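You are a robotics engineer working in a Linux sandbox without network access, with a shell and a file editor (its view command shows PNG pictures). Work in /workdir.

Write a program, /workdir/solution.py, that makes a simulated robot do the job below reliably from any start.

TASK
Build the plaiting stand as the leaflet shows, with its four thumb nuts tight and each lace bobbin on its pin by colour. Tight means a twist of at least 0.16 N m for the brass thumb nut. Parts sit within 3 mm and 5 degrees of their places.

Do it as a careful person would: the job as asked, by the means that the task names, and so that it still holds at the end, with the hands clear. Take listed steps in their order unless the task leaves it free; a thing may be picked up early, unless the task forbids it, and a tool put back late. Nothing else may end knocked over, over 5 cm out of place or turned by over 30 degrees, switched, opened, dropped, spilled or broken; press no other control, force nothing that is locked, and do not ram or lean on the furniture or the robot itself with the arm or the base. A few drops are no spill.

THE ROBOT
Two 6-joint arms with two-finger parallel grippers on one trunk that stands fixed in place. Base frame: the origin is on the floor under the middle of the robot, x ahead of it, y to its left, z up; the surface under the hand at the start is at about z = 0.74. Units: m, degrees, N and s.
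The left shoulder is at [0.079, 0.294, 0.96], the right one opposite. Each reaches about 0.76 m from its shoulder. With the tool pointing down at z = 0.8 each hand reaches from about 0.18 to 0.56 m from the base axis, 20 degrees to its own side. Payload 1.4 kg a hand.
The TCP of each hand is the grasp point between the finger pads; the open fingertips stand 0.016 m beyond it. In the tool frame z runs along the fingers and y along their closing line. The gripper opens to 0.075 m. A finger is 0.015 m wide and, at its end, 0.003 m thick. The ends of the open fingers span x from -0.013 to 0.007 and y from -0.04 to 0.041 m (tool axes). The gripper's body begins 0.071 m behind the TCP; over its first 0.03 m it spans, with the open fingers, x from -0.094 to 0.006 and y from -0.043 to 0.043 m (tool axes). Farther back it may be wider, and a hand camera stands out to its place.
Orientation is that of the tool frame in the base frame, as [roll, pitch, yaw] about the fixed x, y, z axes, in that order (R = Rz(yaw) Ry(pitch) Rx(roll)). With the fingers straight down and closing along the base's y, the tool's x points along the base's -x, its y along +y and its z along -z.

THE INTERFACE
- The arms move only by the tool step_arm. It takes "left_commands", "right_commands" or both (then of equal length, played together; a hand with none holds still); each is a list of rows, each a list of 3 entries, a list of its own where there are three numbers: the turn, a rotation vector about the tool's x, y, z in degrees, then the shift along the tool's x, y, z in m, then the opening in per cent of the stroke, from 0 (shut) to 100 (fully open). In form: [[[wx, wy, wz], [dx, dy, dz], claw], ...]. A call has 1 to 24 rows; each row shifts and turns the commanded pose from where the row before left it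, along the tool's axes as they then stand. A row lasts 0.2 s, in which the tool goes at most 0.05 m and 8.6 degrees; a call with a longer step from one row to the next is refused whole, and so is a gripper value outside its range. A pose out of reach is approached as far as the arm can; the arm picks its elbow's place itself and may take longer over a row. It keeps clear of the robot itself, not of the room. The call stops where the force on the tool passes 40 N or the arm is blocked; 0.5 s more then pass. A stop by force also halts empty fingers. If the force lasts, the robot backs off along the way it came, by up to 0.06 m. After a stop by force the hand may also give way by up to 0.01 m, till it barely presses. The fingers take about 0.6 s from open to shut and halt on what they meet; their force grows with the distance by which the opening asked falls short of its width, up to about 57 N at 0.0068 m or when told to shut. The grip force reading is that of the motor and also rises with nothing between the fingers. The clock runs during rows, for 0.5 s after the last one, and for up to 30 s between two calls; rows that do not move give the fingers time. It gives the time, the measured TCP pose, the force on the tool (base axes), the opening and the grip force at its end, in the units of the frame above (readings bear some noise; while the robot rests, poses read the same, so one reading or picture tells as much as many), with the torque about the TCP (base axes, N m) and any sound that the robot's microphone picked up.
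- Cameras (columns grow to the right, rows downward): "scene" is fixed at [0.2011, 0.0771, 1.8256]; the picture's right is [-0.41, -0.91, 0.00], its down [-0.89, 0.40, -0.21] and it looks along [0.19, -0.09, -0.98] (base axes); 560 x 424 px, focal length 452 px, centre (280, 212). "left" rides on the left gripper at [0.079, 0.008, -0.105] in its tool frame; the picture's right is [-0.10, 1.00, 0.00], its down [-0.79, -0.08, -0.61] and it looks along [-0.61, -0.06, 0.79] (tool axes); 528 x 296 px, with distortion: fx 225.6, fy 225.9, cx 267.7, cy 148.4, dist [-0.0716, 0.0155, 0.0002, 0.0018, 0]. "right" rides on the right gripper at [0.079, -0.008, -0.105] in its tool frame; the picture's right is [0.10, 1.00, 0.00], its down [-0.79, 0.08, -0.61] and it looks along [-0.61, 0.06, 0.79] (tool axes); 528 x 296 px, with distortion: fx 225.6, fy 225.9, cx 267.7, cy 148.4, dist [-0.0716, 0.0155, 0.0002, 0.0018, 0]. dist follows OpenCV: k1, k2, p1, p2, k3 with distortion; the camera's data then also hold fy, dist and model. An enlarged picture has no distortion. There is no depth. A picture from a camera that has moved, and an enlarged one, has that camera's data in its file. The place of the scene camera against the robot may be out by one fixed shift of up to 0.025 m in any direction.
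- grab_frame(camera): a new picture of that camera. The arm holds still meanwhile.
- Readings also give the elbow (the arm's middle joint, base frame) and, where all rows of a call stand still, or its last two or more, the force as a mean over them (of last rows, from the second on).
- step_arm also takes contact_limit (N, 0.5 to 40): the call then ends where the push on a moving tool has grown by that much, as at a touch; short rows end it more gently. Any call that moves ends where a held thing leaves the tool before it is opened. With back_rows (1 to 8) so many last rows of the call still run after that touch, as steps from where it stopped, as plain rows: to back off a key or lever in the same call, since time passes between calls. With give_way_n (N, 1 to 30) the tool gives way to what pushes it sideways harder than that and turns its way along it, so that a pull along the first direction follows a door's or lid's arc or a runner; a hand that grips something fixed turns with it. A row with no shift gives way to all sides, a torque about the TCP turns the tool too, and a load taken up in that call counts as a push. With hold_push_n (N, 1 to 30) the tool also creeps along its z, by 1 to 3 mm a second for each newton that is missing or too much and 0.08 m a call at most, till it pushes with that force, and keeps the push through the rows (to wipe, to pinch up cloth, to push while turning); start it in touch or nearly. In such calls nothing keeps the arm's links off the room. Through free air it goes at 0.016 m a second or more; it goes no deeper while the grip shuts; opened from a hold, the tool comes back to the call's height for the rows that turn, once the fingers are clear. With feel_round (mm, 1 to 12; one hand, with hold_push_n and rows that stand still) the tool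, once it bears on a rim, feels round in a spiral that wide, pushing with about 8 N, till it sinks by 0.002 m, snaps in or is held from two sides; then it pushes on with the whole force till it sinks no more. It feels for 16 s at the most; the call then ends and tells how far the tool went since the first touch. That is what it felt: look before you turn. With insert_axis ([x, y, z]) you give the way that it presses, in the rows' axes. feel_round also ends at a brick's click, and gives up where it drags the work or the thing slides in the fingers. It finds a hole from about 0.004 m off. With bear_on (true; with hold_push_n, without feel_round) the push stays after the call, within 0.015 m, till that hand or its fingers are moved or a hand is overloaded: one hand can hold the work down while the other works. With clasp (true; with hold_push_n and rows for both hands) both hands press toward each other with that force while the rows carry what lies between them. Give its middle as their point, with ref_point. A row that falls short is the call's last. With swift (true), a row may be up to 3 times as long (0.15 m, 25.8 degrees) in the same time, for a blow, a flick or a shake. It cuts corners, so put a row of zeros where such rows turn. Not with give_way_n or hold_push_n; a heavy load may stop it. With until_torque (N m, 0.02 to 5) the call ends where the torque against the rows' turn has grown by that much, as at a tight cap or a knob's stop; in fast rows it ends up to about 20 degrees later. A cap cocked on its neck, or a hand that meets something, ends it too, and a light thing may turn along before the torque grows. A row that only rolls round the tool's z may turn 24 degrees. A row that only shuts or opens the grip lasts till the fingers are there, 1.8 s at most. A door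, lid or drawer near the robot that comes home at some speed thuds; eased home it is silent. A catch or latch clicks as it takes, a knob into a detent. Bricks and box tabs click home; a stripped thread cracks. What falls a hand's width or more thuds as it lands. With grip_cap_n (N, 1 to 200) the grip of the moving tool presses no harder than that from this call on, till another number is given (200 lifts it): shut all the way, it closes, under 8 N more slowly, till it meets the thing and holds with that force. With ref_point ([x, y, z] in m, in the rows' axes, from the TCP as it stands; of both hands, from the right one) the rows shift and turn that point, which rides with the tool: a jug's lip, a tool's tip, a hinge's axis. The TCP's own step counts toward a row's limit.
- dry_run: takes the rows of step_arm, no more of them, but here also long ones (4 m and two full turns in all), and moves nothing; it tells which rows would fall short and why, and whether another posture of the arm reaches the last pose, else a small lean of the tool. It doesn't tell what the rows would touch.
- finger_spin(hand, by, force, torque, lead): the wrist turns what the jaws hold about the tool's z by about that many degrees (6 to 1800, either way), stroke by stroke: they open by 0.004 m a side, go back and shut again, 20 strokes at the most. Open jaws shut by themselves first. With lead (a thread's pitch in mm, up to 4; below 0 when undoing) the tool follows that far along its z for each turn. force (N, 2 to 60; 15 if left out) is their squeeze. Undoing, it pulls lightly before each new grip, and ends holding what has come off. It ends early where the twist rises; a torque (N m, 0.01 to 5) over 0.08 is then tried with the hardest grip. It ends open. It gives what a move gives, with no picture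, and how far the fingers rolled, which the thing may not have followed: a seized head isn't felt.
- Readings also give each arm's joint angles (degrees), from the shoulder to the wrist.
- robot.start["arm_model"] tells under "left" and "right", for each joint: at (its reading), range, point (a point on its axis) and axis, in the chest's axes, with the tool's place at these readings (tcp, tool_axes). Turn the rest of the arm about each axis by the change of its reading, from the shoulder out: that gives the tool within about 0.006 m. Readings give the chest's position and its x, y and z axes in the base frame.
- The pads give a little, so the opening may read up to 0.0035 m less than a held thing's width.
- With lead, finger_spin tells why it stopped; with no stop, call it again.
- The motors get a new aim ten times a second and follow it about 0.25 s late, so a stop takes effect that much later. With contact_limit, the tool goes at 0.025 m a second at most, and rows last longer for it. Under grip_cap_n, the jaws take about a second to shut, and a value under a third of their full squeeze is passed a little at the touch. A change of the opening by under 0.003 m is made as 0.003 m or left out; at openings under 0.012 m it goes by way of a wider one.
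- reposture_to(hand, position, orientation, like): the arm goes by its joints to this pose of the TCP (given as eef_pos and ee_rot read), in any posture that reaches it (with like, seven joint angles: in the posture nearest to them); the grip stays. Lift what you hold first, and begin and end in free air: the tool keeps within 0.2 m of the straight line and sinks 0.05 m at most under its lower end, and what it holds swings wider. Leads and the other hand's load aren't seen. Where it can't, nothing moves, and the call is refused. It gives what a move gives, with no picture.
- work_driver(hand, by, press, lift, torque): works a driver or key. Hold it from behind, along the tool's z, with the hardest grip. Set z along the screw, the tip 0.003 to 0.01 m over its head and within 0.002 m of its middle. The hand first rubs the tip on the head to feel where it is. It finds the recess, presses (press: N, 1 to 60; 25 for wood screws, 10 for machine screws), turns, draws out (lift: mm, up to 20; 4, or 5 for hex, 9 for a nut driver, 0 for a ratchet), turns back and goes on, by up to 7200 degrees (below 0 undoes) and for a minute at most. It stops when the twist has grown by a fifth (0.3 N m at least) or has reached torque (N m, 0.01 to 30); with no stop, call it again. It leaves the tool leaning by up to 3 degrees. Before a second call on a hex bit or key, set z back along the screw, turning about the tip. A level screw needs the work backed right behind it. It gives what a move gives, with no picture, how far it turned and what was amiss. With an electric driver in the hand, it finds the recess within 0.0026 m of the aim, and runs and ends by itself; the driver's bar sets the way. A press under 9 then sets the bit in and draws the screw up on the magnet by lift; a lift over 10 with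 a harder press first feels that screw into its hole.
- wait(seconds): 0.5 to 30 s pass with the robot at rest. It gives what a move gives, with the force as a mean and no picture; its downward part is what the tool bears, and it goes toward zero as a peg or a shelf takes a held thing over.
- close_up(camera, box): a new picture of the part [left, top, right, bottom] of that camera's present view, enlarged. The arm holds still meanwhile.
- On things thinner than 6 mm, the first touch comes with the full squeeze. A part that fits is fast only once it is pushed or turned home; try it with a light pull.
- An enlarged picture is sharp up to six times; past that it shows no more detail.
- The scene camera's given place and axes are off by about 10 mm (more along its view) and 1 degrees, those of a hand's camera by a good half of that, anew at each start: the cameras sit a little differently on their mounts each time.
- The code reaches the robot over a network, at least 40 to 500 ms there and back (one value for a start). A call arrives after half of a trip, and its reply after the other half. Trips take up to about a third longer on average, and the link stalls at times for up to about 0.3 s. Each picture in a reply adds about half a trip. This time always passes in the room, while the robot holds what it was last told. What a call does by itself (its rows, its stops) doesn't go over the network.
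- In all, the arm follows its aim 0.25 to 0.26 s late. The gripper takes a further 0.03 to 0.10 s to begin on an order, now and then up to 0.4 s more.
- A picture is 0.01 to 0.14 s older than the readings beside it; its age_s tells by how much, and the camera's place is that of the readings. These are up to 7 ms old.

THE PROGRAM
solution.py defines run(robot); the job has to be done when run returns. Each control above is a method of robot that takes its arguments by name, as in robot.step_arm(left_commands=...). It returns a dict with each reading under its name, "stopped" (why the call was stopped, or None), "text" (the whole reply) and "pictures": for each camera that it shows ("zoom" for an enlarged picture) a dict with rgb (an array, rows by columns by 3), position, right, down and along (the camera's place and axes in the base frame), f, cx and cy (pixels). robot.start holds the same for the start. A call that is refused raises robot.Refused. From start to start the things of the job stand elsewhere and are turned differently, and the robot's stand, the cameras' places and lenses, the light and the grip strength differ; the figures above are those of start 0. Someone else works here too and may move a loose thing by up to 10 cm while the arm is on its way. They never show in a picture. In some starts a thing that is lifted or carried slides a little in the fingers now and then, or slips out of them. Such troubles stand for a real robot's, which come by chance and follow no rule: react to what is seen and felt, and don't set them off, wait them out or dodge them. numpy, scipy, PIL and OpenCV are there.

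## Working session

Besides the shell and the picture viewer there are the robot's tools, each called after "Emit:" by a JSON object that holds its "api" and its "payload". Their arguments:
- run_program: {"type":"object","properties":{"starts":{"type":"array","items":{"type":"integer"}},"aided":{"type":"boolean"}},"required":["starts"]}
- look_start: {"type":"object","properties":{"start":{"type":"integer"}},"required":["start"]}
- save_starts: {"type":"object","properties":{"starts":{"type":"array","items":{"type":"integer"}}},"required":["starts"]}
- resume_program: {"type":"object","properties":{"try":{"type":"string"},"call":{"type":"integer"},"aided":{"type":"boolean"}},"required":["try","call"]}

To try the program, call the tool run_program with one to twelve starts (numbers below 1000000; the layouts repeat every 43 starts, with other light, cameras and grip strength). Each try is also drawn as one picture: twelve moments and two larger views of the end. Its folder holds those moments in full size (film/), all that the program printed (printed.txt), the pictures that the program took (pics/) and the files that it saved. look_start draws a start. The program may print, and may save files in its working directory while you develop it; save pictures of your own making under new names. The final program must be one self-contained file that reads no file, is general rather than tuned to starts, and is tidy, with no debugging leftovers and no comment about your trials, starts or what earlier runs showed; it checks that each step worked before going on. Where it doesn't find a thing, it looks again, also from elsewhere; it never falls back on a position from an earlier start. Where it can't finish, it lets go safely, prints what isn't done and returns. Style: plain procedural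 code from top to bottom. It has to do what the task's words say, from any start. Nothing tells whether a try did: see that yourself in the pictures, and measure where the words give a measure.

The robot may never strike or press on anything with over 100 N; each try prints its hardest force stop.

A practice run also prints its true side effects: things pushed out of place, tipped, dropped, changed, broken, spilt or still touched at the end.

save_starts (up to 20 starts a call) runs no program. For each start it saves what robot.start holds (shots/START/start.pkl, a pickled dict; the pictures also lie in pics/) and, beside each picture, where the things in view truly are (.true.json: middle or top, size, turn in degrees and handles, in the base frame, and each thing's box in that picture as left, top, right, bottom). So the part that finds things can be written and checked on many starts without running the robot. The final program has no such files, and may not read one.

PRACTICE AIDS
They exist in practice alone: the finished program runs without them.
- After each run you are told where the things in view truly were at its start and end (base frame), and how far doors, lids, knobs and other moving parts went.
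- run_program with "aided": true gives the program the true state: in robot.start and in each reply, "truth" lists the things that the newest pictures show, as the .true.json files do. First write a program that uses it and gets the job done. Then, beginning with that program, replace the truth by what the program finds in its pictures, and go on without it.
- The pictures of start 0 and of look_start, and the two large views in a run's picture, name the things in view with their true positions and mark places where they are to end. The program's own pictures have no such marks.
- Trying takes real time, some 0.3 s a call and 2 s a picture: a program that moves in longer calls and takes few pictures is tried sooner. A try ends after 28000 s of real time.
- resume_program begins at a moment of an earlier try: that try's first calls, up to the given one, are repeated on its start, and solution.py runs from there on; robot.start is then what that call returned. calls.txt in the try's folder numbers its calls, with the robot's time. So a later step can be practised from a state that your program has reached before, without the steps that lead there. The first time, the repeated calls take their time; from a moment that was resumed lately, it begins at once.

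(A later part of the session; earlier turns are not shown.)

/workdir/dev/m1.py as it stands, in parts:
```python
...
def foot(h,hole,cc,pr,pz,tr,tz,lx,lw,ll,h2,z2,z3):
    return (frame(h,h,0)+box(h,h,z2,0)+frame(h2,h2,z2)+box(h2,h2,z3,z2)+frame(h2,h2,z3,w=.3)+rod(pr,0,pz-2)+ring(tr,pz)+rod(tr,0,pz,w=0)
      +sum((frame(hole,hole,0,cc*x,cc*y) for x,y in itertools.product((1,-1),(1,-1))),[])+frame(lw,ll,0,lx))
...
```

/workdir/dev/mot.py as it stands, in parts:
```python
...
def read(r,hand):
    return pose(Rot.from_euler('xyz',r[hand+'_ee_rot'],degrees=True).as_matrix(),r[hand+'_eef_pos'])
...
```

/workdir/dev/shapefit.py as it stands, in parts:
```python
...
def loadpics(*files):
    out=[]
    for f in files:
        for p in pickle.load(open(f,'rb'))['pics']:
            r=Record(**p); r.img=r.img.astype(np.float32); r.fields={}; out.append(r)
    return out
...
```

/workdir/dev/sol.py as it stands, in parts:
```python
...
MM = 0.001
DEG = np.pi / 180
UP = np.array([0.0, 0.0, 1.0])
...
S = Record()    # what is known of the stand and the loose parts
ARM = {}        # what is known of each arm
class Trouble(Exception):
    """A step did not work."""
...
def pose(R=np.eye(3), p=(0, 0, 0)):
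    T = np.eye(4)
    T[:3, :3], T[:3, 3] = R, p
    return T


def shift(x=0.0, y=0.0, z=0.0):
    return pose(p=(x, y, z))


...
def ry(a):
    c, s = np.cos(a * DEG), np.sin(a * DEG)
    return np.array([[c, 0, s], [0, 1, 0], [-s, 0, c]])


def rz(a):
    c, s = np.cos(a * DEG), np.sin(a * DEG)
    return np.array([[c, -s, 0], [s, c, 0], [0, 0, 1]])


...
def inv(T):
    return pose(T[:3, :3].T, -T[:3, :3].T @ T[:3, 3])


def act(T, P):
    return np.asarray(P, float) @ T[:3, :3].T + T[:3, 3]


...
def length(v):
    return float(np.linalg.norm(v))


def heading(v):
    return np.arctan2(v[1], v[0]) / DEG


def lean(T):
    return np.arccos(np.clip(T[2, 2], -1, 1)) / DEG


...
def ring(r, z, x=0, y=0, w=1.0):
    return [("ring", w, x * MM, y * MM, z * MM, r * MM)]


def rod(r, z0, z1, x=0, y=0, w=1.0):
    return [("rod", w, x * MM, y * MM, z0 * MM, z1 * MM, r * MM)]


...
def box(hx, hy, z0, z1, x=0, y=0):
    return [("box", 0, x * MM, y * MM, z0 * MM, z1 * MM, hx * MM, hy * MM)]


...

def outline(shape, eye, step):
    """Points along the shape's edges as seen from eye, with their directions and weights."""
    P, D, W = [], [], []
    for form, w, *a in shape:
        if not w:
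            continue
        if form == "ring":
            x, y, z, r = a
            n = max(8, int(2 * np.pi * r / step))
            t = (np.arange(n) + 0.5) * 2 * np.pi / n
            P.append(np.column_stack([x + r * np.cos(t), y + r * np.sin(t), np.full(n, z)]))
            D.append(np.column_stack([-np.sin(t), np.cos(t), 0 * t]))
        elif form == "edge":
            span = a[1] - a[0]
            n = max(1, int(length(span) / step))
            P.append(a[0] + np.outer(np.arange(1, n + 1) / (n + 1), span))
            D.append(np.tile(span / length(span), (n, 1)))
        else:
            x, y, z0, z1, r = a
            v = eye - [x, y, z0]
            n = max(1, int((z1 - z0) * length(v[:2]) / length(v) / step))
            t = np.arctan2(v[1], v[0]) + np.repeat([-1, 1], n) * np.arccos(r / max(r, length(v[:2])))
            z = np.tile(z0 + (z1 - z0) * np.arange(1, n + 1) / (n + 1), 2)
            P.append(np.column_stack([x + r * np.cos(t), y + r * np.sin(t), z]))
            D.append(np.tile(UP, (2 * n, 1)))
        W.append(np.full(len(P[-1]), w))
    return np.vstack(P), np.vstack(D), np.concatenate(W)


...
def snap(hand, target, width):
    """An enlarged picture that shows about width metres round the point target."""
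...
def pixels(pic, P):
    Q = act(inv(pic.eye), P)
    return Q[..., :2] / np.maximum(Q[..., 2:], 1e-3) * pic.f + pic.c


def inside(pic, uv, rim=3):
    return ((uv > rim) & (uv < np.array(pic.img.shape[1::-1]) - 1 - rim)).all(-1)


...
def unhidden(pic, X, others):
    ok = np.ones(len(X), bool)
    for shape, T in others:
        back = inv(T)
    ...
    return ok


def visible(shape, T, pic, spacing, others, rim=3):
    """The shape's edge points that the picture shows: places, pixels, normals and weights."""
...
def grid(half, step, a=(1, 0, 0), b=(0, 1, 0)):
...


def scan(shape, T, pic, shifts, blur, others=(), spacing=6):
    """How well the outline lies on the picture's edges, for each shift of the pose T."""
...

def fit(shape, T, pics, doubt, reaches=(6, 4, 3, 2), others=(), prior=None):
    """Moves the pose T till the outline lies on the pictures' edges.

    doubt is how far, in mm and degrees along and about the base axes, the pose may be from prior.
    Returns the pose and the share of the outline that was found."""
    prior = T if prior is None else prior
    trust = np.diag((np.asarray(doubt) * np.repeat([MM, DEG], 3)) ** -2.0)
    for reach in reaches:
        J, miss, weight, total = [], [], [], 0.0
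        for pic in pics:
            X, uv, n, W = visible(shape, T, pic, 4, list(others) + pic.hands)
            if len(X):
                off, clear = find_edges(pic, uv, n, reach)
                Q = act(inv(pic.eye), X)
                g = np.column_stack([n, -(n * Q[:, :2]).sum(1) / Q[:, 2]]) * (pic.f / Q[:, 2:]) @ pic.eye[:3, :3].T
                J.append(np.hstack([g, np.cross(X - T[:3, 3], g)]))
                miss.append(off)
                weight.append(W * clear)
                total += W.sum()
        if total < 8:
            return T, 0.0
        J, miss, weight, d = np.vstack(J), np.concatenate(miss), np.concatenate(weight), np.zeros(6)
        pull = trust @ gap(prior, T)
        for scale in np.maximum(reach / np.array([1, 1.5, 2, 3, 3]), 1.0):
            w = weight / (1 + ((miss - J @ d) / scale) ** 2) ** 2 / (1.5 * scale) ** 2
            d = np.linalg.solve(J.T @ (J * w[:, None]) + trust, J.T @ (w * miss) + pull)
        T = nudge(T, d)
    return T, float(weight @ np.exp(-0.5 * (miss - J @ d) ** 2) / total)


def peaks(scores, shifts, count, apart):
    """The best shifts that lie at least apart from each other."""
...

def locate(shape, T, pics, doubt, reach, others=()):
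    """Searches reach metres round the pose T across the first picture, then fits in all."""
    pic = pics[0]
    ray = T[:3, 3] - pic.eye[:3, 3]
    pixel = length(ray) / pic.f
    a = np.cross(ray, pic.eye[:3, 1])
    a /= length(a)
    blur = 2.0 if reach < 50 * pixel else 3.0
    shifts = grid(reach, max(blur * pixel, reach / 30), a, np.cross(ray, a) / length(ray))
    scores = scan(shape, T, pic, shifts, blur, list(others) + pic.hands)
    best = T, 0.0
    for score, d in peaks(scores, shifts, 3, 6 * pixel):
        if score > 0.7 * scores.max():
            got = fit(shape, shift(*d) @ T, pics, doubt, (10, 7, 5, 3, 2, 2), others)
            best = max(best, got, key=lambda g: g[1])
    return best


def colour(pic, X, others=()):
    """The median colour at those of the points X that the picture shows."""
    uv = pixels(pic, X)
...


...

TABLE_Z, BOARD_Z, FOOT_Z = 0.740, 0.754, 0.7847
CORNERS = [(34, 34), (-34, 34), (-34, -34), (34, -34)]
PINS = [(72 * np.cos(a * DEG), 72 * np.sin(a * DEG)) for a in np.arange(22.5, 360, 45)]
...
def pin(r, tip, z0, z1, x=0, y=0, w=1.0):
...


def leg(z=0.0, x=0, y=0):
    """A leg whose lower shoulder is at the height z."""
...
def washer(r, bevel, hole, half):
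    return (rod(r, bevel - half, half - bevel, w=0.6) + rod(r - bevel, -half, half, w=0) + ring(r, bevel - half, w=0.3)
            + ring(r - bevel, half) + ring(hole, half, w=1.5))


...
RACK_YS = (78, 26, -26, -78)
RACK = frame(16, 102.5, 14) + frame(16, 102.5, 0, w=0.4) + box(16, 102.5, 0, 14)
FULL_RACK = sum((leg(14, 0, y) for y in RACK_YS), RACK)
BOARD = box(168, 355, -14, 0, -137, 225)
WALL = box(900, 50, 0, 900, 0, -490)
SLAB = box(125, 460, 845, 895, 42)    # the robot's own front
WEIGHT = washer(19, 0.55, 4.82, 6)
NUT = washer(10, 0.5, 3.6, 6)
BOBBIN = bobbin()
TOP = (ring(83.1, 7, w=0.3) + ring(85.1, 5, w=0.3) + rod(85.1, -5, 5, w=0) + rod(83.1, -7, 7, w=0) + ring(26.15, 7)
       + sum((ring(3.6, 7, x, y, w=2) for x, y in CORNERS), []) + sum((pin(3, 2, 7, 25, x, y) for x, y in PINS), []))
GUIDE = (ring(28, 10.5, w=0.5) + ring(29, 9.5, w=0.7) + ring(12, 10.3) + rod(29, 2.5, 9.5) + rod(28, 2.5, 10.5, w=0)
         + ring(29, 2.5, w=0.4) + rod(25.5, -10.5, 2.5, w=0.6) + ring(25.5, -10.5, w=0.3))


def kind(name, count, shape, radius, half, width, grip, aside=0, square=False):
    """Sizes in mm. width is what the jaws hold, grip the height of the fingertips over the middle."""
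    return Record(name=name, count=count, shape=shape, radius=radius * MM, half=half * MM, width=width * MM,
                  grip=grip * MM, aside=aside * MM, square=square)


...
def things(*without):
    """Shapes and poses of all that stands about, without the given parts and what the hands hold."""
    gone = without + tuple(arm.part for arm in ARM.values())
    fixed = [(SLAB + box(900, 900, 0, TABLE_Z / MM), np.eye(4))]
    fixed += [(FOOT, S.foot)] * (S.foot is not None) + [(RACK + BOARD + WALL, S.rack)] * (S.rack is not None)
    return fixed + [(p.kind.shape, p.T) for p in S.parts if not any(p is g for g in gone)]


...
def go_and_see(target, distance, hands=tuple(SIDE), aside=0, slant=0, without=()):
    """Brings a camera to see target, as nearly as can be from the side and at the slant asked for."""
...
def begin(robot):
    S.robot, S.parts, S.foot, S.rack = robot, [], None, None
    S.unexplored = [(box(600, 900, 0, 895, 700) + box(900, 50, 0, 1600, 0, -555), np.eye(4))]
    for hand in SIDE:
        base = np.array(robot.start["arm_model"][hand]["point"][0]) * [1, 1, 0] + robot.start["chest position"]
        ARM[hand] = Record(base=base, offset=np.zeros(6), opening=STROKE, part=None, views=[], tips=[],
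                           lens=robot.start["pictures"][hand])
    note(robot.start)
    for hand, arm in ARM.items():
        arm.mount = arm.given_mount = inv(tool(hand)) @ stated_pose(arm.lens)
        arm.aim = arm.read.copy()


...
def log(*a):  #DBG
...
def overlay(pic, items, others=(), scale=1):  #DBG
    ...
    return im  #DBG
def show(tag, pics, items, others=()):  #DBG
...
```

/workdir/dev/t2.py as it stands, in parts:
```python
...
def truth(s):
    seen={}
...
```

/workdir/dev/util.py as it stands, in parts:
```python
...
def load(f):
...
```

View /tmp/g.png

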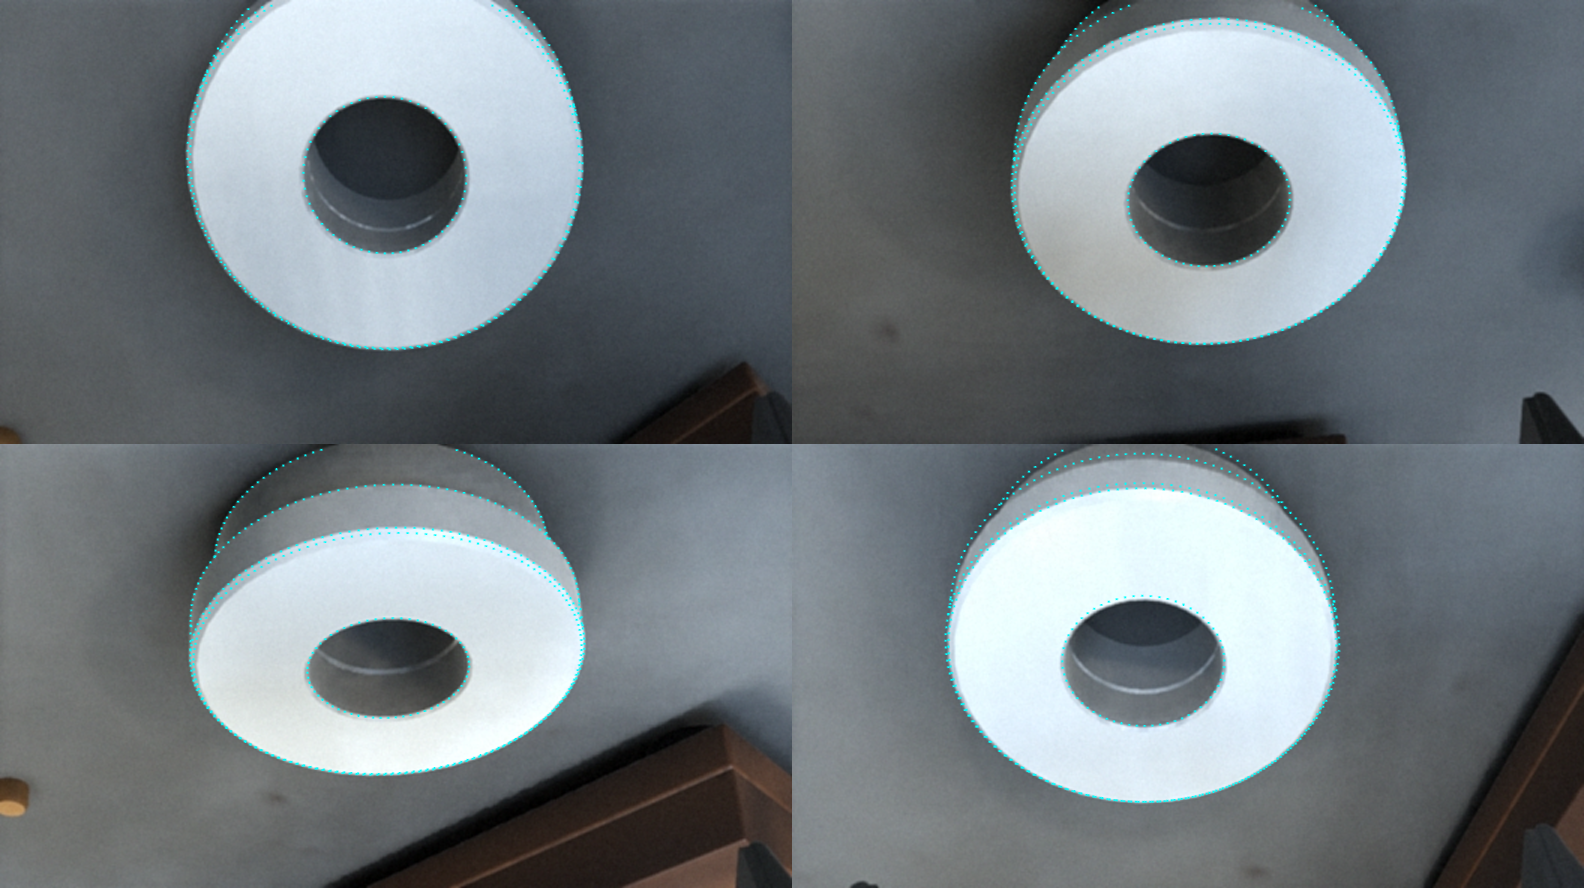

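```bash
cd /workdir/src && python3 - <<'E'
import re
s=open('b_vision.py').read()
s=s.replace('''def outline(shape, eye, step):''','''def shifted(shape, p):
    moves = {"edge": (p, p), "ring": (*p, 0), "rod": (*p, p[2], 0), "box": (*p, p[2], 0, 0)}
    return [(form, w, *(v + d for v, d in zip(a, moves[form]))) for form, w, *a in shape]


def outline(shape, eye, step):''')
s=s.replace('''def fit(shape, T, pics, doubt, reaches=(6, 4, 3, 2), others=(), prior=None):
    """Moves the pose T till the outline lies on the pictures' edges.

    doubt is how far, in mm and degrees along and about the base axes, the pose may be from prior.
    Returns the pose and the share of the outline that was found."""
    prior = T if prior is None else prior
    trust = np.diag((np.asarray(doubt) * np.repeat([MM, DEG], 3)) ** -2.0)
''','''def fit(shape, T, pics, doubt, reaches=(6, 4, 3, 2), others=(), axes=np.eye(3)):
    """Moves the pose T till the outline lies on the pictures' edges.

    doubt is how far the pose may be off, in mm and degrees along and about the axes.
    Returns the pose and the share of the outline that was found."""
    prior, both = T, np.kron(np.eye(2), axes)
    trust = both @ np.diag((np.asarray(doubt) * np.repeat([MM, DEG], 3)) ** -2.0) @ both.T
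''')
s=s.replace('''def locate(shape, T, pics, doubt, reach, others=()):''','''def locate(shape, T, pics, doubt, reach, others=(), axes=np.eye(3)):''')
s=s.replace('''(10, 7, 5, 3, 2, 2), others)''','''(10, 7, 5, 3, 2, 2), others, axes)''')
open('b_vision.py','w').write(s)

s=open('c_shapes.py').read()
s=s.replace('''TABLE_Z, BOARD_Z, FOOT_Z = 0.740, 0.754, 0.7847''','''TABLE_Z, BOARD_Z, FOOT_Z, TOP_Z = 0.740, 0.754, 0.7847, 0.8987''')
s=s.replace('''    return (rod(r, bevel - half, half - bevel, w=0.6) + rod(r - bevel, -half, half, w=0) + ring(r, bevel - half, w=0.3)
            + ring(r - bevel, half) + ring(hole, half, w=1.5))
''','''    shape = rod(r, bevel - half, half - bevel, w=0.6) + rod(r - bevel, -half, half, w=0)
    for end in (1, -1):
        shape += ring(r, (half - bevel) * end, w=0.3) + ring(r - bevel, half * end) + ring(hole, half * end, w=1.5)
    return shape
''')
s=s.replace('''BOARD = box(168, 355, -14, 0, -137, 225)
''','''BOARD = box(168, 363, -14, 0, -130, 226)
PEGS = sum((rod(5, 0, 4, -194, y, w=0) for y in (360, 413, 465, 517)), rod(6, 0, 4, -235, 107, w=0) + rod(6, 0, 4, -235, 184, w=0))
''')
s=s.replace('''TOP = (ring(83.1, 7, w=0.3) + ring(85.1, 5, w=0.3) + rod(85.1, -5, 5, w=0) + rod(83.1, -7, 7, w=0) + ring(26.15, 7)
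       + sum((ring(3.6, 7, x, y, w=2) for x, y in CORNERS), []) + sum((pin(3, 2, 7, 25, x, y) for x, y in PINS), []))
GUIDE = (ring(28, 10.5, w=0.5) + ring(29, 9.5, w=0.7) + ring(12, 10.3) + rod(29, 2.5, 9.5) + rod(28, 2.5, 10.5, w=0)
         + ring(29, 2.5, w=0.4) + rod(25.5, -10.5, 2.5, w=0.6) + ring(25.5, -10.5, w=0.3))
''','''DISC = ring(83.1, 7, w=0.3) + ring(85.1, 5, w=0.3) + rod(85.1, -5, 5, w=0) + rod(83.1, -7, 7, w=0) + ring(26.15, 7)
TOP = sum([ring(3.6, 7, x, y, w=2) for x, y in CORNERS] + [pin(3, 2, 7, 25, x, y) for x, y in PINS], DISC)
GUIDE = (ring(28, 10.5, w=0.4) + ring(29, 9.5, w=0.8) + ring(12, 10.2) + rod(29, 2.5, 9.5) + rod(28, 2.5, 10.5, w=0)
         + ring(29, 2.5, w=0.4) + rod(25.5, -8.5, 2.5, w=0.6) + ring(25.5, -8.5, w=0.3) + ring(12, -10.2)
         + rod(23.5, -10.5, 2.5, w=0))
''')
a=s.index('def kind(')
s=s[:a]+'''def kind(name, count, shape, radius, half, width, grips, aside=0, square=False, flips=False):
    """Sizes in mm. width is what the jaws hold, grips are heights of the fingertips over the middle."""
    return Record(name=name, count=count, shape=shape, radius=radius * MM, half=half * MM, width=width * MM,
                  grips=np.array(grips) * MM, aside=aside * MM, square=square, flips=flips)


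KINDS = {k.name: k for k in (
    kind("top", 1, TOP, 85, 7, 59.5, [-4], aside=54.8, square=True),
    kind("leg", 4, leg(-55.5), 9, 68.5, 18, [0, 14, 28], square=True),
    kind("guide", 1, GUIDE, 29, 10.5, 58, [2]),
    kind("weight", 2, WEIGHT, 19, 6, 38, [-4.3], flips=True),
    kind("bobbin", 8, BOBBIN, 12.9, 17, 25.5, [-5, 3], flips=True),
    kind("nut", 4, NUT, 10, 6, 20, [-4.3], flips=True))}
'''
open('c_shapes.py','w').write(s)
s=open('d_world.py').read()
s=s.replace("(RACK + BOARD + WALL, S.rack)","(RACK + BOARD + PEGS + WALL, S.rack)")
open('d_world.py','w').write(s)
E
cat > f_find.py <<'E'


# ---------------------------------------------------------------- finding the parts

TINTS = {"black": (55, 53, 54), "teal": (50, 130, 140), "red": (135, 53, 51), "orange": (200, 116, 66)}
OVERVIEW = [(-60, -150), (-230, -150), (-230, 40), (-70, 40), (-230, 230), (-230, 420), (-60, 420), (-60, 590), (-230, 590)]


def of_kind(name):
    return [p for p in S.parts if p.kind.name == name]


def loose(name):
    return [p for p in of_kind(name) if p.seat is None]


def missing(k):
    return k.count - len(of_kind(k.name))


def forget(part):
    S.parts = [p for p in S.parts if p is not part]


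def floor_under(p):
    """The height of the table, the board, the foot or the seated top, whichever bears a thing at p."""
    x, y, _ = act(inv(S.rack), p) / MM
    u, v, w = act(inv(S.foot), p) / MM
    if np.hypot(u, v) < 85 and w > 100 and any(top.seat for top in of_kind("top")):
        return TOP_Z
    if max(abs(u), abs(v)) < 75:
        return FOOT_Z
    return BOARD_Z if abs(x + 130) < 168 and abs(y - 226) < 363 else TABLE_Z


def rest_height(k, R):
    return k.half * abs(R[2, 2]) + k.radius * np.hypot(R[0, 2], R[1, 2])


def attitudes(k, upset):
    """The ways in which a part may lie: upright, or else every other way."""
    if k.name == "leg":
        return [rz(yaw) @ ry(90) for yaw in range(0, 360, 8)] * upset
    if not upset:
        return [np.eye(3)]
    if k.name == "top":
        return [rz(yaw) @ ry(12) for yaw in range(0, 360, 90)]
    tilted = [rz(yaw) @ ry(slope) for yaw in range(0, 360, 45) for slope in (22, 45)]
    lying = [rz(yaw) @ ry(90) for yaw in range(0, 180 if k.flips else 360, 15)]
    return tilted + lying + [ry(180)] * (not k.flips)


def on_ray(pic, p, z):
    eye = pic.eye[:3, 3]
    return eye + (p - eye) * (z - eye[2]) / (p[2] - eye[2])


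def candidates(shape, pic, poses, reach, count):
    """The best places for a shape in the picture, within reach of each of the poses."""
    found, cover = [], things() + pic.hands
    for T in poses:
        cells = grid(reach + 0.035, 0.07) + T[:3, 3]
        for cell in cells[inside(pic, pixels(pic, cells), -40)]:
            shifts = grid(0.036, 1.5 * length(cell - pic.eye[:3, 3]) / pic.f + 0.5 * MM)
            scores = scan(shape, pose(T[:3, :3], cell), pic, shifts, 1.6, (), 5)
            found += [(score, pose(T[:3, :3], cell + d)) for score, d in peaks(scores, shifts, 2, 0.015)]
    kept = []
    for score, T in sorted(found, key=lambda f: -f[0]):
        if score > 0.25 and len(kept) < count and sum(length(T[:3, 3] - X[:3, 3]) < 0.012 for X in kept) < 3:
            if inside(pic, pixels(pic, T[:3, 3]), 10) and unhidden(pic, T[None, :3, 3] + 2 * MM * UP, cover)[0]:
                kept.append(T)
    return kept


def tint_of(k, T, pic, others):
    """The colour of a part's upper face, or of its side where it lies."""
    a = np.arange(0, 360, 15) * DEG
    face = np.column_stack([0.6 * k.radius * np.cos(a), 0.6 * k.radius * np.sin(a), k.half * np.sign(T[2, 2]) + 0 * a])
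    side = np.outer(np.cos(a), 0.6 * k.half * UP)
    return colour(pic, act(T, face if abs(T[2, 2]) > 0.6 else side), others)


def hue_gap(tint, name):
    return length(np.diff(np.log(tint / TINTS[name])))


def colour_fits(k, tint):
    if tint is None:
        return False
    if k.name == "guide":
        return tint.min() > 120 and tint.max() < 1.4 * tint.min()
    return k.name == "bobbin" or tint[0] > 1.2 * tint[2] or tint.min() > 200


def measure(k, T, pics, others, reach=0.0):
    """Fits a loose part near the pose T; where it stands flat, its height is taken from what bears it."""
    doubt = [12, 12, 12, 10, 10, 10]
    T, share = locate(k.shape, T, pics, doubt, reach, others) if reach else fit(k.shape, T, pics, doubt, (5, 4, 3, 2, 2), others)
    if k.flips and T[2, 2] < 0:
        T = T @ pose(ry(180))
    level = floor_under(T[:3, 3]) + k.half
    if lean(T) < 9 and abs(T[2, 3] - level) < 0.04 * length(T[:3, 3] - pics[0].eye[:3, 3]):
        flat = pose(rz(heading(T[:3, 0])), on_ray(pics[0], T[:3, 3], level))
        flat, flat_share = fit(k.shape, flat, pics, [10, 10, 0.6, 0.2, 0.2, 5], (3, 2, 2), others)
        if flat_share > share - 0.08:
            return flat, flat_share
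    return T, share


def discover(k, pics, upset):
    """Takes note of the parts of a kind that the pictures show and that are not known yet."""
    found = []
    for pic in pics if missing(k) else []:
        cover = things()
        below = on_ray(pic, act(pic.eye, [*(np.array(pic.img.shape[1::-1]) / 2 - pic.c) / pic.f, 1]), BOARD_Z - 4 * MM)
        areas = [(below + 0.018 * UP * (k.name == "top"), 0.25)]
        areas += [(np.r_[S.foot[:2, 3], z], 0.07) for z in (FOOT_Z, TOP_Z) if S.dropped and k.name != "top"]
        for centre, reach in areas:
            poses = [pose(R, centre + rest_height(k, R) * UP) for R in attitudes(k, upset)]
            for T in candidates(DISC if k.name == "top" else k.shape, pic, poses, reach, 2 * missing(k) + 4 + 6 * upset):
                if k.name == "top":
                    T = fit(DISC, T, [pic], [12, 12, 12, 5, 5, 0.1], others=cover)[0]
                    T = max((T @ pose(rz(a)) for a in range(-45, 45, 2)), key=lambda X: scan(TOP, X, pic, grid(0, 1), 2.0)[0])
                T, share = measure(k, T, [pic], cover)
                shown = len(visible(k.shape, T, pic, 4, cover + pic.hands)[0]) / (len(visible(k.shape, T, pic, 4, [], -999)[0]) + 1)
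                found.append((share - 0.4 * max(0, 0.9 - shown), T, pic))
    for share, T, pic in sorted(found, key=lambda f: -f[0]):
        tint = tint_of(k, T, pic, things())
        bears = abs(T[2, 3] - rest_height(k, T) - floor_under(T[:3, 3])) < 0.025 and act(inv(S.rack), T[:3, 3])[0] < 0.09
        new = unhidden(pic, T[None, :3, 3] + 2 * MM * UP, things())[0]
        if new and bears and share > 0.5: log("   seen", k.name, round(share, 2), (T[:3, 3] / MM).round(1), round(lean(T)), tint, missing(k))  #DBG
        if missing(k) and share > 0.62 and bears and new and colour_fits(k, tint):
            S.parts.append(Record(kind=k, T=T, tint=tint, seat=None))


def find_rack():
    guess = np.r_[S.foot[:2, 3] + [0.085, -0.23], BOARD_Z]
    for aside, slant in ((0, 15), (30, 25), (-30, 25), (0, 35)):
        pic = snap(go_and_see(guess + 0.04 * UP, 0.3, aside=aside, slant=slant), guess + 0.05 * UP, 0.45)
        places = candidates(FULL_RACK, pic, [pose(rz(yaw), guess) for yaw in range(-6, 7, 3)], 0.07, 5)
        fits = [fit(FULL_RACK, T, [pic], [10, 10, 3, 0.4, 0.4, 3]) for T in places]
        T, share = max(fits + [(None, 0)], key=lambda f: f[1])
        log("rack", share)  #DBG
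        if share > 0.6:
            show("rack", [pic], [(FULL_RACK, T)])  #DBG
            S.rack = pose(rz(heading(T[:3, 0])), [*T[:2, 3], BOARD_Z])
            S.parts += [Record(kind=KINDS["leg"], T=S.rack @ shift(0, y * MM, 0.069), tint=None, seat=None) for y in RACK_YS]
            return
    raise Trouble("the rack with the legs is not to be found")


def wide_views(places, aside=0, slant=0):
    pics = []
    for p in places:
        try:
            pics.append(snap(go_and_see(p, 0.3, aside=aside, slant=slant), p, 0.42))
        except Trouble:
            continue
    return pics


def search(kinds, near=None, rounds=3):
    """Looks for the missing parts of the kinds: round the point near, then all over the board."""
    board = [act(S.rack, np.array([x, y, 0]) * MM) for x, y in OVERVIEW]
    tours = [([near], 0, 0), ([near], 50, 20), ([near], -50, 20)] * (near is not None)
    tours += [(board, 0, 0), (board[::-1], 40, 15), (board, -40, 15)][:rounds]
    for places, aside, slant in tours:
        if any(missing(k) for k in kinds):
            pics = wide_views(places, aside, slant)
            for upset, k in itertools.product((False, True), kinds):
                discover(k, pics, upset)
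            if pics: show("search", pics, [(p.kind.shape, p.T) for p in S.parts])  #DBG


def survey():
    find_rack()
    S.unexplored = [(box(400, 600, 0, 50, -100, 226), S.rack)]
    search(list(KINDS.values()), rounds=2)
    S.unexplored = []
E
sed -i 's/S.robot, S.parts, S.foot, S.rack = robot, \[\], None, None/S.robot, S.parts, S.foot, S.rack, S.dropped = robot, [], None, None, False/' e_calib.py
python3 build.py exp/survey.py; cd ../dev; cat > t4.py <<'E'
from t2 import *
import sol
sol.log=print
for s in map(int,sys.argv[1:]):
    keep,arms=pickle.load(open(glob.glob(f'/workdir/runs/010_start{s}/ck/*')[0],'rb')); ARM.update(arms); vars(S).update(keep); S.dropped=False; S.parts=[]; S.rack=None
    pics=loadpics(f'/workdir/runs/010_start{s}/dbg/021_survey.pkl'); tr=truth(s)
    bias=S.foot[:3,3]-np.r_[[t for t in tr if 'foot' in t['name']][0]['centre'][:2],FOOT_Z]
    res=[]
    for pic in pics[:4]:
        for T in candidates(FULL_RACK,pic,[pose(rz(y),S.foot[:3,3]+[.085,-.23,-.03]) for y in (-3,0,3)],.07,2):
            res.append(fit(FULL_RACK,T,[pic],[10,10,4,.5,.5,3],(6,4,3,2)))
    T,q=max(res,key=lambda r:r[1]); S.rack=pose(rz(heading(T[:3,0])),[*T[:2,3],BOARD_Z]); print('START',s,'rack',q)
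    S.parts += [Record(kind=KINDS["leg"], T=S.rack @ shift(0, y * MM, 0.069), tint=None, seat=None) for y in RACK_YS]
    for upset,k in itertools.product((False,True),KINDS.values()):
        t0=time.time(); m=missing(k); discover(k,pics,upset)
        if m: print(k.name,upset,'missing',missing(k),round(time.time()-t0,1),'s')
    print([(t['name'][:9],t['tilt'],(np.array(t['centre'])+bias).round(3).tolist()) for t in tr if t['tilt']>3])
    ims=[overlay(p,[(q.kind.shape,q.T) for q in S.parts]) for p in pics]
    cv2.imwrite(f'/tmp/d{s}.png',np.vstack([np.hstack(ims[i:i+3]) for i in (0,3,6)])[...,::-1])
E
(python3 t4.py 4 > /tmp/a4.txt &  python3 t4.py 19 > /tmp/a19.txt; wait); cat /tmp/a4.txt /tmp/a19.txt
```

```text
1155 lines
START 4 rack 0.8076556004888954
   seen top 0.86 [515.6 290.1 773.9] 1 [228.0205 182.0342 129.4688] 1
top False missing 0 10.0 s
   seen guide 0.82 [304.4 105.2 758.2] 1 [245.7451 243.7847 247.6978] 1
guide False missing 0 4.0 s
   seen weight 0.89 [277.5 -57.4 760. ] 0 [255.71   255.4062 251.5137] 2
   seen weight 0.88 [ 332.6 -124.6  759.9] 0 [206.2061 166.6187  80.25  ] 1
weight False missing 0 4.2 s
   seen bobbin 0.86 [ 446.2 -294.6  765.8] 1 [ 43.9131 123.0532 133.4131] 8
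   seen bobbin 0.85 [ 426.2 -246.2  763.8] 1 [64.3691 66.     72.1201] 7
   seen bobbin 0.84 [ 408.  -133.2  764.9] 2 [148.7349  66.4199  69.6592] 6
   seen bobbin 0.79 [429.  -79.7 764.1] 1 [ 56.0679 141.0698 154.8398] 5
   seen bobbin 0.78 [ 514.6 -216.1  771. ] 0 [125.4072  44.5996  41.1992] 4
   seen bobbin 0.74 [486.7 -59.8 770.9] 0 [57.1162 54.04   52.0381] 3
   seen bobbin 0.73 [ 512.2 -164.4  770.9] 0 [187.2578 106.6177  56.4512] 2
   seen bobbin 0.7 [ 433.9 -177.4  762.9] 2 [217.5771 137.0166  93.2773] 1
bobbin False missing 0 6.1 s
   seen nut 0.92 [357.7 354.  760. ] 0 [228.6152 187.3408  93.1133] 4
   seen nut 0.9 [368.4 174.1 760. ] 0 [190.1621 150.3579  70.6763] 3
   seen nut 0.52 [498.8 572.2 757.9] 6 [73.0146 51.2368 14.5693] 2
nut False missing 2 4.0 s
   seen nut 0.88 [661.9 249.7 760.1] 39 [191.9243 189.6396 189.1616] 2
   seen nut 0.83 [ 589.2 -105.6  761.6] 48 [107.4551 123.02   118.1348] 2
   seen nut 0.82 [227.  460.  756.9] 88 [153.5    152.1328 156.9375] 2
   seen nut 0.82 [337.3 760.3 758.1] 41 [156.3345 153.6636 158.4844] 2
   seen nut 0.8 [614.5 -59.8 758. ] 90 [ 83.791  113.9668  96.6582] 2
   seen nut 0.79 [614.  -60.3 760.3] 90 [ 85.6426 115.8438  98.3252] 2
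   seen nut 0.79 [602.2 -72.6 761. ] 90 [ 87.125  114.3828  96.9062] 2
   seen nut 0.78 [579.1 761.7 762.2] 49 [225.4917 187.708  133.7637] 2
   seen nut 0.78 [ 586.6 -236.7  761.1] 48 [85.292  95.6143 88.856 ] 1
   seen nut 0.78 [304.3  66.7 762.4] 46 [70.459  69.6001 66.6172] 1
   seen nut 0.78 [304.3  65.9 763.2] 46 [71.1782 69.7407 66.5039] 1
   seen nut 0.77 [ 497.5 -312.9  762.8] 90 [45.875 58.875 48.875] 1
   seen nut 0.77 [378.8 303.  757.4] 12 [122.2666  90.7432  39.3203] 1
   seen nut 0.77 [427.6 286.2 760.2] 53 [85.3276 67.7441 52.208 ] 0
   seen nut 0.76 [ 372.8 -309.1  759.1] 89 [29.3047 35.2266 30.9219] 0
   seen nut 0.76 [ 625.6 -181.5  760. ] 89 [ 75.6562 103.3584  86.2793] 0
   seen nut 0.75 [ 611.7 -179.4  760.8] 90 [70.0654 96.2266 79.543 ] 0
   seen nut 0.74 [ 241.  -173.5  760.1] 89 [68.0625 91.0625 75.543 ] 0
   seen nut 0.74 [523.9 580.7 760.8] 53 [120.5312  88.5547  29.2227] 0
   seen nut 0.74 [556.  754.  762.1] 40 [255.9014 233.5972 182.7432] 0
   seen nut 0.73 [241.9  36.8 760.5] 88 [ 81.5625 104.8906  94.9062] 0
   seen nut 0.72 [ 532.5 -192.2  757.6] 55 [72.2725 72.3848 74.2422] 0
   seen nut 0.72 [240.  642.8 759.8] 88 [ 83.6719 116.75   101.3311] 0
   seen nut 0.71 [620.1 341.1 761.3] 44 [ 90.5654 126.5444 106.5352] 0
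   seen nut 0.71 [229.7 129.2 759.9] 88 [239.0635 240.3965 247.646 ] 0
   seen nut 0.71 [ 267.5 -293.7  758.6] 88 [121.8477 126.1875 133.377 ] 0
   seen nut 0.71 [ 412.9 -310.1  762.5] 90 [36.293  45.1426 37.1309] 0
   seen nut 0.71 [441.2  -5.7 763.2] 40 [43.5869 30.9507 25.9297] 0
   seen nut 0.71 [229.8 102.3 760.3] 88 [250.3281 250.8281 255.6484] 0
   seen nut 0.71 [610.9 382.2 760.8] 53 [143.9531 148.9961 157.4482] 0
   seen nut 0.71 [ 473.5 -300.1  759.4] 90 [103.0615 106.9688 111.75  ] 0
   seen nut 0.71 [610.5 383.4 761.3] 53 [144.1934 149.1953 158.1504] 0
   seen nut 0.7 [242.5  49.4 760.4] 90 [ 76.2305 101.6953  86.3125] 0
   seen nut 0.7 [541.2 552.4 760.1] 76 [245.4746 211.8164  90.5078] 0
   seen nut 0.7 [ 530.8 -301.9  762.5] 90 [101.2188 106.0176 111.5645] 0
   seen nut 0.7 [243.1 120.2 758.9] 90 [ 86.7041 119.5742 100.8682] 0
   seen nut 0.69 [611.  398.3 761.5] 53 [144.6426 149.5215 160.0977] 0
   seen nut 0.69 [428.1 301.  760.6] 52 [86.6304 68.7104 52.4155] 0
   seen nut 0.68 [243.1 123.6 760.4] 90 [ 83.1689 115.7598  99.25  ] 0
   seen nut 0.68 [626.  -47.7 760.8] 89 [ 75.5    105.9883  87.9062] 0
   seen nut 0.68 [278.1  68.1 760.9] 84 [128.     131.416  137.2051] 0
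   seen nut 0.68 [241.7 100.4 761. ] 89 [70.0537 97.3564 84.0654] 0
   seen nut 0.68 [ 617.6 -204.6  759.7] 89 [74.6895 99.7334 82.25  ] 0
   seen nut 0.68 [610.  351.5 760.2] 53 [146.0425 147.3418 156.8242] 0
   seen nut 0.68 [ 300.  -294.9  759.6] 88 [115.7441 122.2188 128.6816] 0
   seen nut 0.67 [271.9 -98.9 759.4] 85 [107.5107 105.7773 107.7773] 0
   seen nut 0.67 [279.2 161.4 760.7] 86 [124.3379 129.9355 137.7598] 0
   seen nut 0.67 [531.9 580.1 760.5] 50 [174.623  140.8472  48.5547] 0
   seen nut 0.67 [ 394.3 -305.4  761.6] 89 [30.3418 32.7144 29.3271] 0
   seen nut 0.66 [ 241.5 -103.1  760. ] 90 [57.2656 80.6641 64.6172] 0
   seen nut 0.66 [540.6 649.8 760.3] 89 [102.2891 142.3525 120.3223] 0
   seen nut 0.66 [503.7 575.1 761. ] 48 [92.3516 67.6279 26.2852] 0
   seen nut 0.66 [581.2 782.1 761.5] 47 [223.6973 185.9062 134.875 ] 0
   seen nut 0.65 [275.9   4.7 759.1] 84 [118.6689 120.3184 120.4941] 0
   seen nut 0.63 [551.7 660.6 758.8] 84 [103.4961 142.2109 121.4023] 0
   seen nut 0.63 [ 478.8 -311.9  756.6] 86 [47.1152 54.7031 44.9375] 0
   seen nut 0.63 [395.3 149.7 759.1] 89 [ 99.4004 101.4004 105.6016] 0
   seen nut 0.62 [ 588.3 -161.   761.1] 47 [ 91.6719 103.3652  97.5137] 0
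   seen nut 0.62 [501.1 413.3 759.9] 89 [130.7773 134.3115 139.9009] 0
   seen nut 0.62 [443.1  -2.5 759.7] 42 [44.459  30.668  25.6338] 0
   seen nut 0.61 [406.8 -74.3 758.7] 90 [127.1094 132.1172 139.0078] 0
   seen nut 0.6 [541.7 162.9 762.8] 88 [44.3438 34.5    26.5   ] 0
   seen nut 0.6 [ 241.  -190.1  759.6] 90 [63.9082 86.2256 69.543 ] 0
   seen nut 0.58 [430.9 -17.4 763. ] 45 [23.5459 21.3223 20.0264] 0
   seen nut 0.57 [432.2 285.5 761. ] 48 None 0
   seen nut 0.57 [241.8  20.8 759.2] 89 [ 82.3164 108.5234  97.2949] 0
   seen nut 0.56 [455.  414.2 760.3] 87 [111.585  113.5645 119.7715] 0
   seen nut 0.56 [241.6 131.2 758.7] 89 [ 77.9028 103.0176  90.1938] 0
   seen nut 0.55 [517.7 412.7 759.5] 89 [127.6641 128.7969 133.5176] 0
   seen nut 0.54 [241.6 150.3 759.6] 89 [ 76.0078 101.3223  88.9375] 0
   seen nut 0.54 [228.1 467.8 758.6] 88 [156.7275 154.0195 160.2598] 0
   seen nut 0.53 [432.1 288.  761.4] 48 None 0
   seen nut 0.52 [265.2 237.1 758.8] 21 [181.2222 145.749   70.2637] 0
nut True missing 0 30.8 s
[]
START 19 rack 0.8346472681426325
   seen top 0.9 [464.  294.6 773.8] 0 [211.1626 163.0557 105.395 ] 1
top False missing 0 10.6 s
   seen guide 0.73 [328.7 434.8 756. ] 17 [255.0264 252.1714 248.8638] 1
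guide False missing 0 4.2 s
   seen weight 0.89 [261.8  97.5 759.9] 0 [247.5059 202.3965  95.2734] 2
   seen weight 0.86 [260.5 222.6 759.9] 0 [249.9375 237.3906 137.8667] 1
   seen weight 0.54 [ 484.7 -347.5  746. ] 0 [14.5156 61.832  61.4702] 0
weight False missing 0 4.1 s
   seen bobbin 0.89 [ 373.3 -132.7  770.9] 0 [129.1094  51.8936  49.7148] 8
   seen bobbin 0.86 [372.7 -76.2 770.9] 0 [ 55.7363 131.77   132.2109] 7
   seen bobbin 0.86 [ 476.5 -191.4  771. ] 0 [131.4834  48.7422  45.1831] 6
   seen bobbin 0.85 [ 413.2 -273.9  770.9] 0 [56.7832 54.2412 54.1201] 5
   seen bobbin 0.84 [442.3 -75.4 770.9] 0 [44.375  41.9766 40.7573] 4
   seen bobbin 0.78 [ 443.  -132.1  770.9] 0 [175.2344  97.7793  50.5068] 3
   seen bobbin 0.76 [ 372.9 -188.2  771. ] 0 [224.6934 127.457   65.5527] 2
bobbin False missing 1 5.9 s
   seen nut 0.92 [247.  174.8 760. ] 0 [249.791 246.272 185.   ] 4
   seen nut 0.91 [339.2 288.  760. ] 0 [192.3618 149.4854  64.3794] 3
   seen nut 0.89 [340.8 212.9 760. ] 0 [227.3086 182.9551  81.1875] 2
   seen nut 0.6 [ 482.2 -352.1  760.7] 2 [19.6777 74.2305 72.8037] 1
   seen nut 0.53 [ 489.6 -346.6  746. ] 0 [22.9126 83.8369 83.1465] 1
nut False missing 1 4.0 s
   seen bobbin 0.9 [ 484.3 -346.6  754.4] 88 [20.6719 75.1328 75.5625] 1
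   seen bobbin 0.77 [ 405.4 -284.9  765.1] 89 [82.5625 80.0986 77.6924] 0
   seen bobbin 0.75 [537.5 -21.7 770.1] 53 [125.8066 124.8154 118.8496] 0
   seen bobbin 0.75 [536.7  -6.  771. ] 53 [129.25   129.1211 123.3008] 0
   seen bobbin 0.73 [578.7 -84.3 772.2] 47 [116.8105 114.9829 106.8486] 0
   seen bobbin 0.72 [187.2  47.  767.9] 90 [256.     255.71   255.8906] 0
   seen bobbin 0.71 [536.4  19.9 771.1] 53 [128.9375 128.125  122.125 ] 0
   seen bobbin 0.71 [244.3 157.7 763.6] 85 [94.2456 70.7119 29.502 ] 0
   seen bobbin 0.71 [563.4 147.2 771.8] 51 [134.7329 135.9932 124.8618] 0
   seen bobbin 0.71 [186.  128.  759.2] 88 [103.0938  96.      87.0938] 0
   seen bobbin 0.71 [179.8  82.5 770.1] 45 [226.1562 216.3594 205.4844] 0
   seen bobbin 0.71 [612.1 193.9 762.6] 83 [173.5469 149.3516 113.4395] 0
   seen bobbin 0.7 [ 459.7 -283.9  762.9] 88 [133.1045 129.6367 126.3867] 0
   seen bobbin 0.7 [535.8  71.1 771.2] 53 [119.375  118.4336 112.125 ] 0
   seen bobbin 0.69 [186.5  84.5 761.8] 90 [255.9043 255.353  255.0093] 0
   seen bobbin 0.69 [ 521.2 -283.6  768.6] 86 [66.25 63.   59.  ] 0
   seen bobbin 0.68 [ 248.6 -290.8  761.9] 80 [110.25   108.0391 105.0391] 0
   seen bobbin 0.67 [246.1  47.6 762.2] 85 [142.4473 140.5938 136.4062] 0
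   seen bobbin 0.66 [195.4 -52.3 771.4] 50 [100.8281  98.0293  93.0059] 0
   seen bobbin 0.66 [ 436.1 -283.6  761.9] 86 [105.3359 103.5    100.3359] 0
   seen bobbin 0.65 [245.9  43.5 766.1] 85 [142.6562 140.6562 136.8125] 0
   seen bobbin 0.65 [261.9  80.5 772.3] 44 [132.9062 127.6836 121.373 ] 0
   seen bobbin 0.65 [186.5  99.3 759.5] 88 [101.1729  94.1729  85.1875] 0
   seen bobbin 0.64 [556.8 210.2 772.4] 52 [140.2646 140.4883 129.332 ] 0
   seen bobbin 0.63 [556.  216.8 772.7] 51 [144.2568 143.9297 132.5054] 0
   seen bobbin 0.62 [185.7 158.5 758.2] 88 [91.7236 83.8477 74.6968] 0
   seen bobbin 0.62 [185.1 179.1 765.6] 87 [47.2598 47.916  46.916 ] 0
   seen bobbin 0.61 [191.6 -52.  771.8] 50 [94.8955 92.5557 87.6353] 0
   seen bobbin 0.6 [254.4  79.9 772.2] 45 [129.168  125.377  117.6875] 0
   seen bobbin 0.6 [ 520.6 -216.8  768.5] 42 [132.7266 130.7334 126.1055] 0
   seen bobbin 0.6 [533.4 650.4 768.5] 47 [121.1172 111.8047  64.8438] 0
   seen bobbin 0.59 [505.8 406.2 761.8] 89 [118.2812 118.9648 112.9062] 0
   seen bobbin 0.58 [447.5 617.8 761.7] 85 [73.4688 95.7656 74.5156] 0
   seen bobbin 0.57 [482.8 609.2 762.8] 88 [187.2949 147.3711  40.9648] 0
   seen bobbin 0.55 [523.  440.2 763.5] 88 [73.7734 98.875  75.875 ] 0
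   seen bobbin 0.54 [506.7 440.1 763.9] 88 [73.3516 99.     76.75  ] 0
   seen bobbin 0.53 [408.9 439.3 762.5] 88 [ 77.2422 103.9766  80.    ] 0
   seen bobbin 0.53 [389.4 439.1 762. ] 88 [ 84.6562 110.9463  86.9385] 0
   seen bobbin 0.52 [542.  406.2 764.3] 90 [120.9951 120.8711 115.0264] 0
   seen bobbin 0.52 [220.3  95.6 762.1] 89 [75.374  99.3584 78.1553] 0
bobbin True missing 0 41.9 s
   seen nut 0.8 [556.  238.2 760.4] 53 [130.4824 130.5938 125.4648] 1
   seen nut 0.8 [459.9 417.4 759.9] 86 [135.1992 135.1992 129.3984] 1
   seen nut 0.8 [ 238.6 -180.7  759.9] 88 [124.1826 123.0762 119.5273] 1
   seen nut 0.79 [ 238.6 -188.   759.9] 88 [124.9434 123.9609 119.1758] 1
   seen nut 0.79 [233.2 222.8 764.2] 83 [115.2393 114.6562 110.5938] 1
   seen nut 0.79 [ 458.5 -350.8  761.2] 45 [16.5249 75.1641 75.0977] 1
   seen nut 0.79 [ 407.6 -295.6  758.4] 90 [91.875  90.1543 86.0146] 1
   seen nut 0.79 [161.6  50.1 762. ] 83 [61.8125 61.2656 56.2168] 1
   seen nut 0.78 [187.5 -72.8 756.7] 51 [104.5957  99.6357  93.0371] 1
   seen nut 0.78 [ 407.5 -295.6  758.6] 90 [91.8125 90.0664 85.9395] 1
   seen nut 0.76 [ 410.2 -295.2  762.8] 86 [80.918  78.918  75.0117] 1
   seen nut 0.76 [609.3 225.8 762.2] 85 [93.0352 96.6406 84.8477] 1
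   seen nut 0.76 [234.8  90.5 759.4] 86 [121.4375 121.2578 118.2656] 1
   seen nut 0.75 [600.  -95.8 760.6] 45 [132.2021 131.0352 121.9668] 1
   seen nut 0.74 [590.1 196.1 759.6] 50 [160.6787 154.4912 140.1987] 1
   seen nut 0.74 [236.5 100.4 766.7] 89 [104.125  104.9434 101.0371] 1
   seen nut 0.74 [610.9 -64.3 763.4] 45 [166.0234 161.1479 150.5073] 1
   seen nut 0.74 [570.7  91.6 760.8] 39 [63.0117 86.2773 66.0781] 1
   seen nut 0.74 [208.8 122.1 760.9] 90 [ 83.7471 110.      87.2344] 1
   seen nut 0.73 [594.3 152.4 759.6] 50 [157.4619 149.9102 135.0308] 1
   seen nut 0.73 [236.7  93.2 762.1] 88 [105.4004 104.7812 101.7812] 1
   seen nut 0.73 [557.2  -0.8 761.5] 53 [101.624  110.5884  98.5518] 1
   seen nut 0.73 [189.5 611.7 759.8] 89 [255.0903 251.7422 248.7422] 1
   seen nut 0.72 [ 238.5 -164.6  759.9] 88 [124.063  123.9717 118.9863] 0
   seen nut 0.72 [556.4 -29.8 762.9] 53 [100.7305 110.0996  98.1768] 0
   seen nut 0.72 [ 559.9 -150.   760. ] 53 [87.084  93.6699 82.6348] 0
   seen nut 0.71 [594.1 146.3 760.5] 50 [157.6523 151.0215 135.6523] 0
   seen nut 0.71 [236.5 112.9 762.4] 88 [116.5703 116.5703 112.625 ] 0
   seen nut 0.71 [ 561.  -229.6  760.2] 53 [ 97.0176 104.8457  94.2402] 0
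   seen nut 0.7 [ 426.3 -294.7  761.3] 86 [101.3086  99.3047  95.1006] 0
   seen nut 0.7 [603.6 -80.6 761.8] 46 [120.1875 118.1289 109.5742] 0
   seen nut 0.7 [209.8  63.3 762.1] 90 [ 80.3857 102.8594  81.0273] 0
   seen nut 0.7 [201.9 586.5 760.1] 89 [ 85.6338 112.7646  88.8125] 0
   seen nut 0.7 [190.2 569.4 759.4] 89 [255.4648 252.5347 249.3232] 0
   seen nut 0.69 [210.9  -2.2 759.8] 90 [ 85.7617 108.8301  87.7051] 0
   seen nut 0.69 [537.8 674.2 758.8] 46 [115.7031 105.522   65.2798] 0
   seen nut 0.68 [210.7  21.4 761.5] 90 [ 87.7188 110.6562  89.    ] 0
   seen nut 0.68 [509.4 429.2 760.6] 88 [58.0684 75.1934 58.6309] 0
   seen nut 0.68 [426.6 -63.6 761.7] 90 [108.4062 106.8721 104.4971] 0
   seen nut 0.67 [208.4 139.7 761.4] 90 [ 83.9062 108.3594  87.9062] 0
   seen nut 0.67 [ 459.8 -342.4  759.2] 47 [13.4375 67.3149 67.3667] 0
   seen nut 0.67 [236.9  77.8 758.7] 88 [114.2773 113.6875 110.6875] 0
   seen nut 0.67 [464.8 623.8 760.9] 88 [69.6484 92.0664 70.0312] 0
   seen nut 0.67 [235.2 101.1 758.5] 82 [107.1875 108.1338 104.4775] 0
   seen nut 0.66 [181.   78.9 761.9] 44 [250.3828 244.1133 239.5078] 0
   seen nut 0.66 [ 245.5 -309.   758.9] 88 [39.4062 49.502  38.4062] 0
   seen nut 0.66 [437.7 530.3 761.9] 44 [175.1035 154.3555  79.605 ] 0
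   seen nut 0.66 [474.4 616.6 759.7] 88 [194.     153.1406  42.7812] 0
   seen nut 0.66 [576.8 216.7 764.3] 51 [138.9424 138.9248 127.4727] 0
   seen nut 0.66 [430.1 544.5 760.1] 44 [156.9111 136.4844  71.2324] 0
   seen nut 0.66 [414.1 557.  762.5] 47 [60.0591 77.0967 60.2344] 0
   seen nut 0.65 [601.5 218.2 759.1] 84 [199.041  196.0098 182.8428] 0
   seen nut 0.65 [263.6  75.2 762.2] 44 [255.937  212.5469 103.9927] 0
   seen nut 0.65 [196.4 184.8 758.4] 87 [45.3037 43.7109 42.8311] 0
   seen nut 0.65 [472.2 635.6 759.4] 87 [68.7812 91.1328 69.3989] 0
   seen nut 0.65 [ 560.5 -209.3  760.5] 53 [ 97.7988 104.7705  94.7275] 0
   seen nut 0.64 [529.3 434.7 761.2] 87 [69.3887 92.2695 71.4258] 0
   seen nut 0.63 [ 267.8 -308.9  759.6] 88 [33.8125 43.7764 32.8076] 0
   seen nut 0.59 [ 255.7 -297.1  759.9] 87 [108.5254 106.1934 103.0938] 0
   seen nut 0.58 [ 436.1 -307.1  759. ] 86 [50.8125 64.0938 51.375 ] 0
   seen nut 0.58 [384.5 433.4 759.2] 87 [ 78.6367 104.      80.5117] 0
   seen nut 0.56 [ 442.2 -344.7  760.7] 46 [35.8379 47.5029 37.8906] 0
   seen nut 0.55 [473.6 423.4 758.6] 89 [56.     73.1797 57.    ] 0
   seen nut 0.54 [361.6 -56.6 760.6] 44 [13.2168 41.2354 40.6436] 0
   seen nut 0.53 [550.9  99.6 760.7] 43 [122.7168 131.1641 119.6152] 0
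   seen nut 0.52 [550.7 119.7 760.7] 43 [124.3447 131.8848 120.6226] 0
   seen nut 0.51 [486.  380.3 761.1] 90 [67.4854 65.875  62.4854] 0
nut True missing 0 27.3 s
[('white lac', 25, [0.335, 0.435, 0.76]), ('teal lace', 90, [0.483, -0.346, 0.752])]
```

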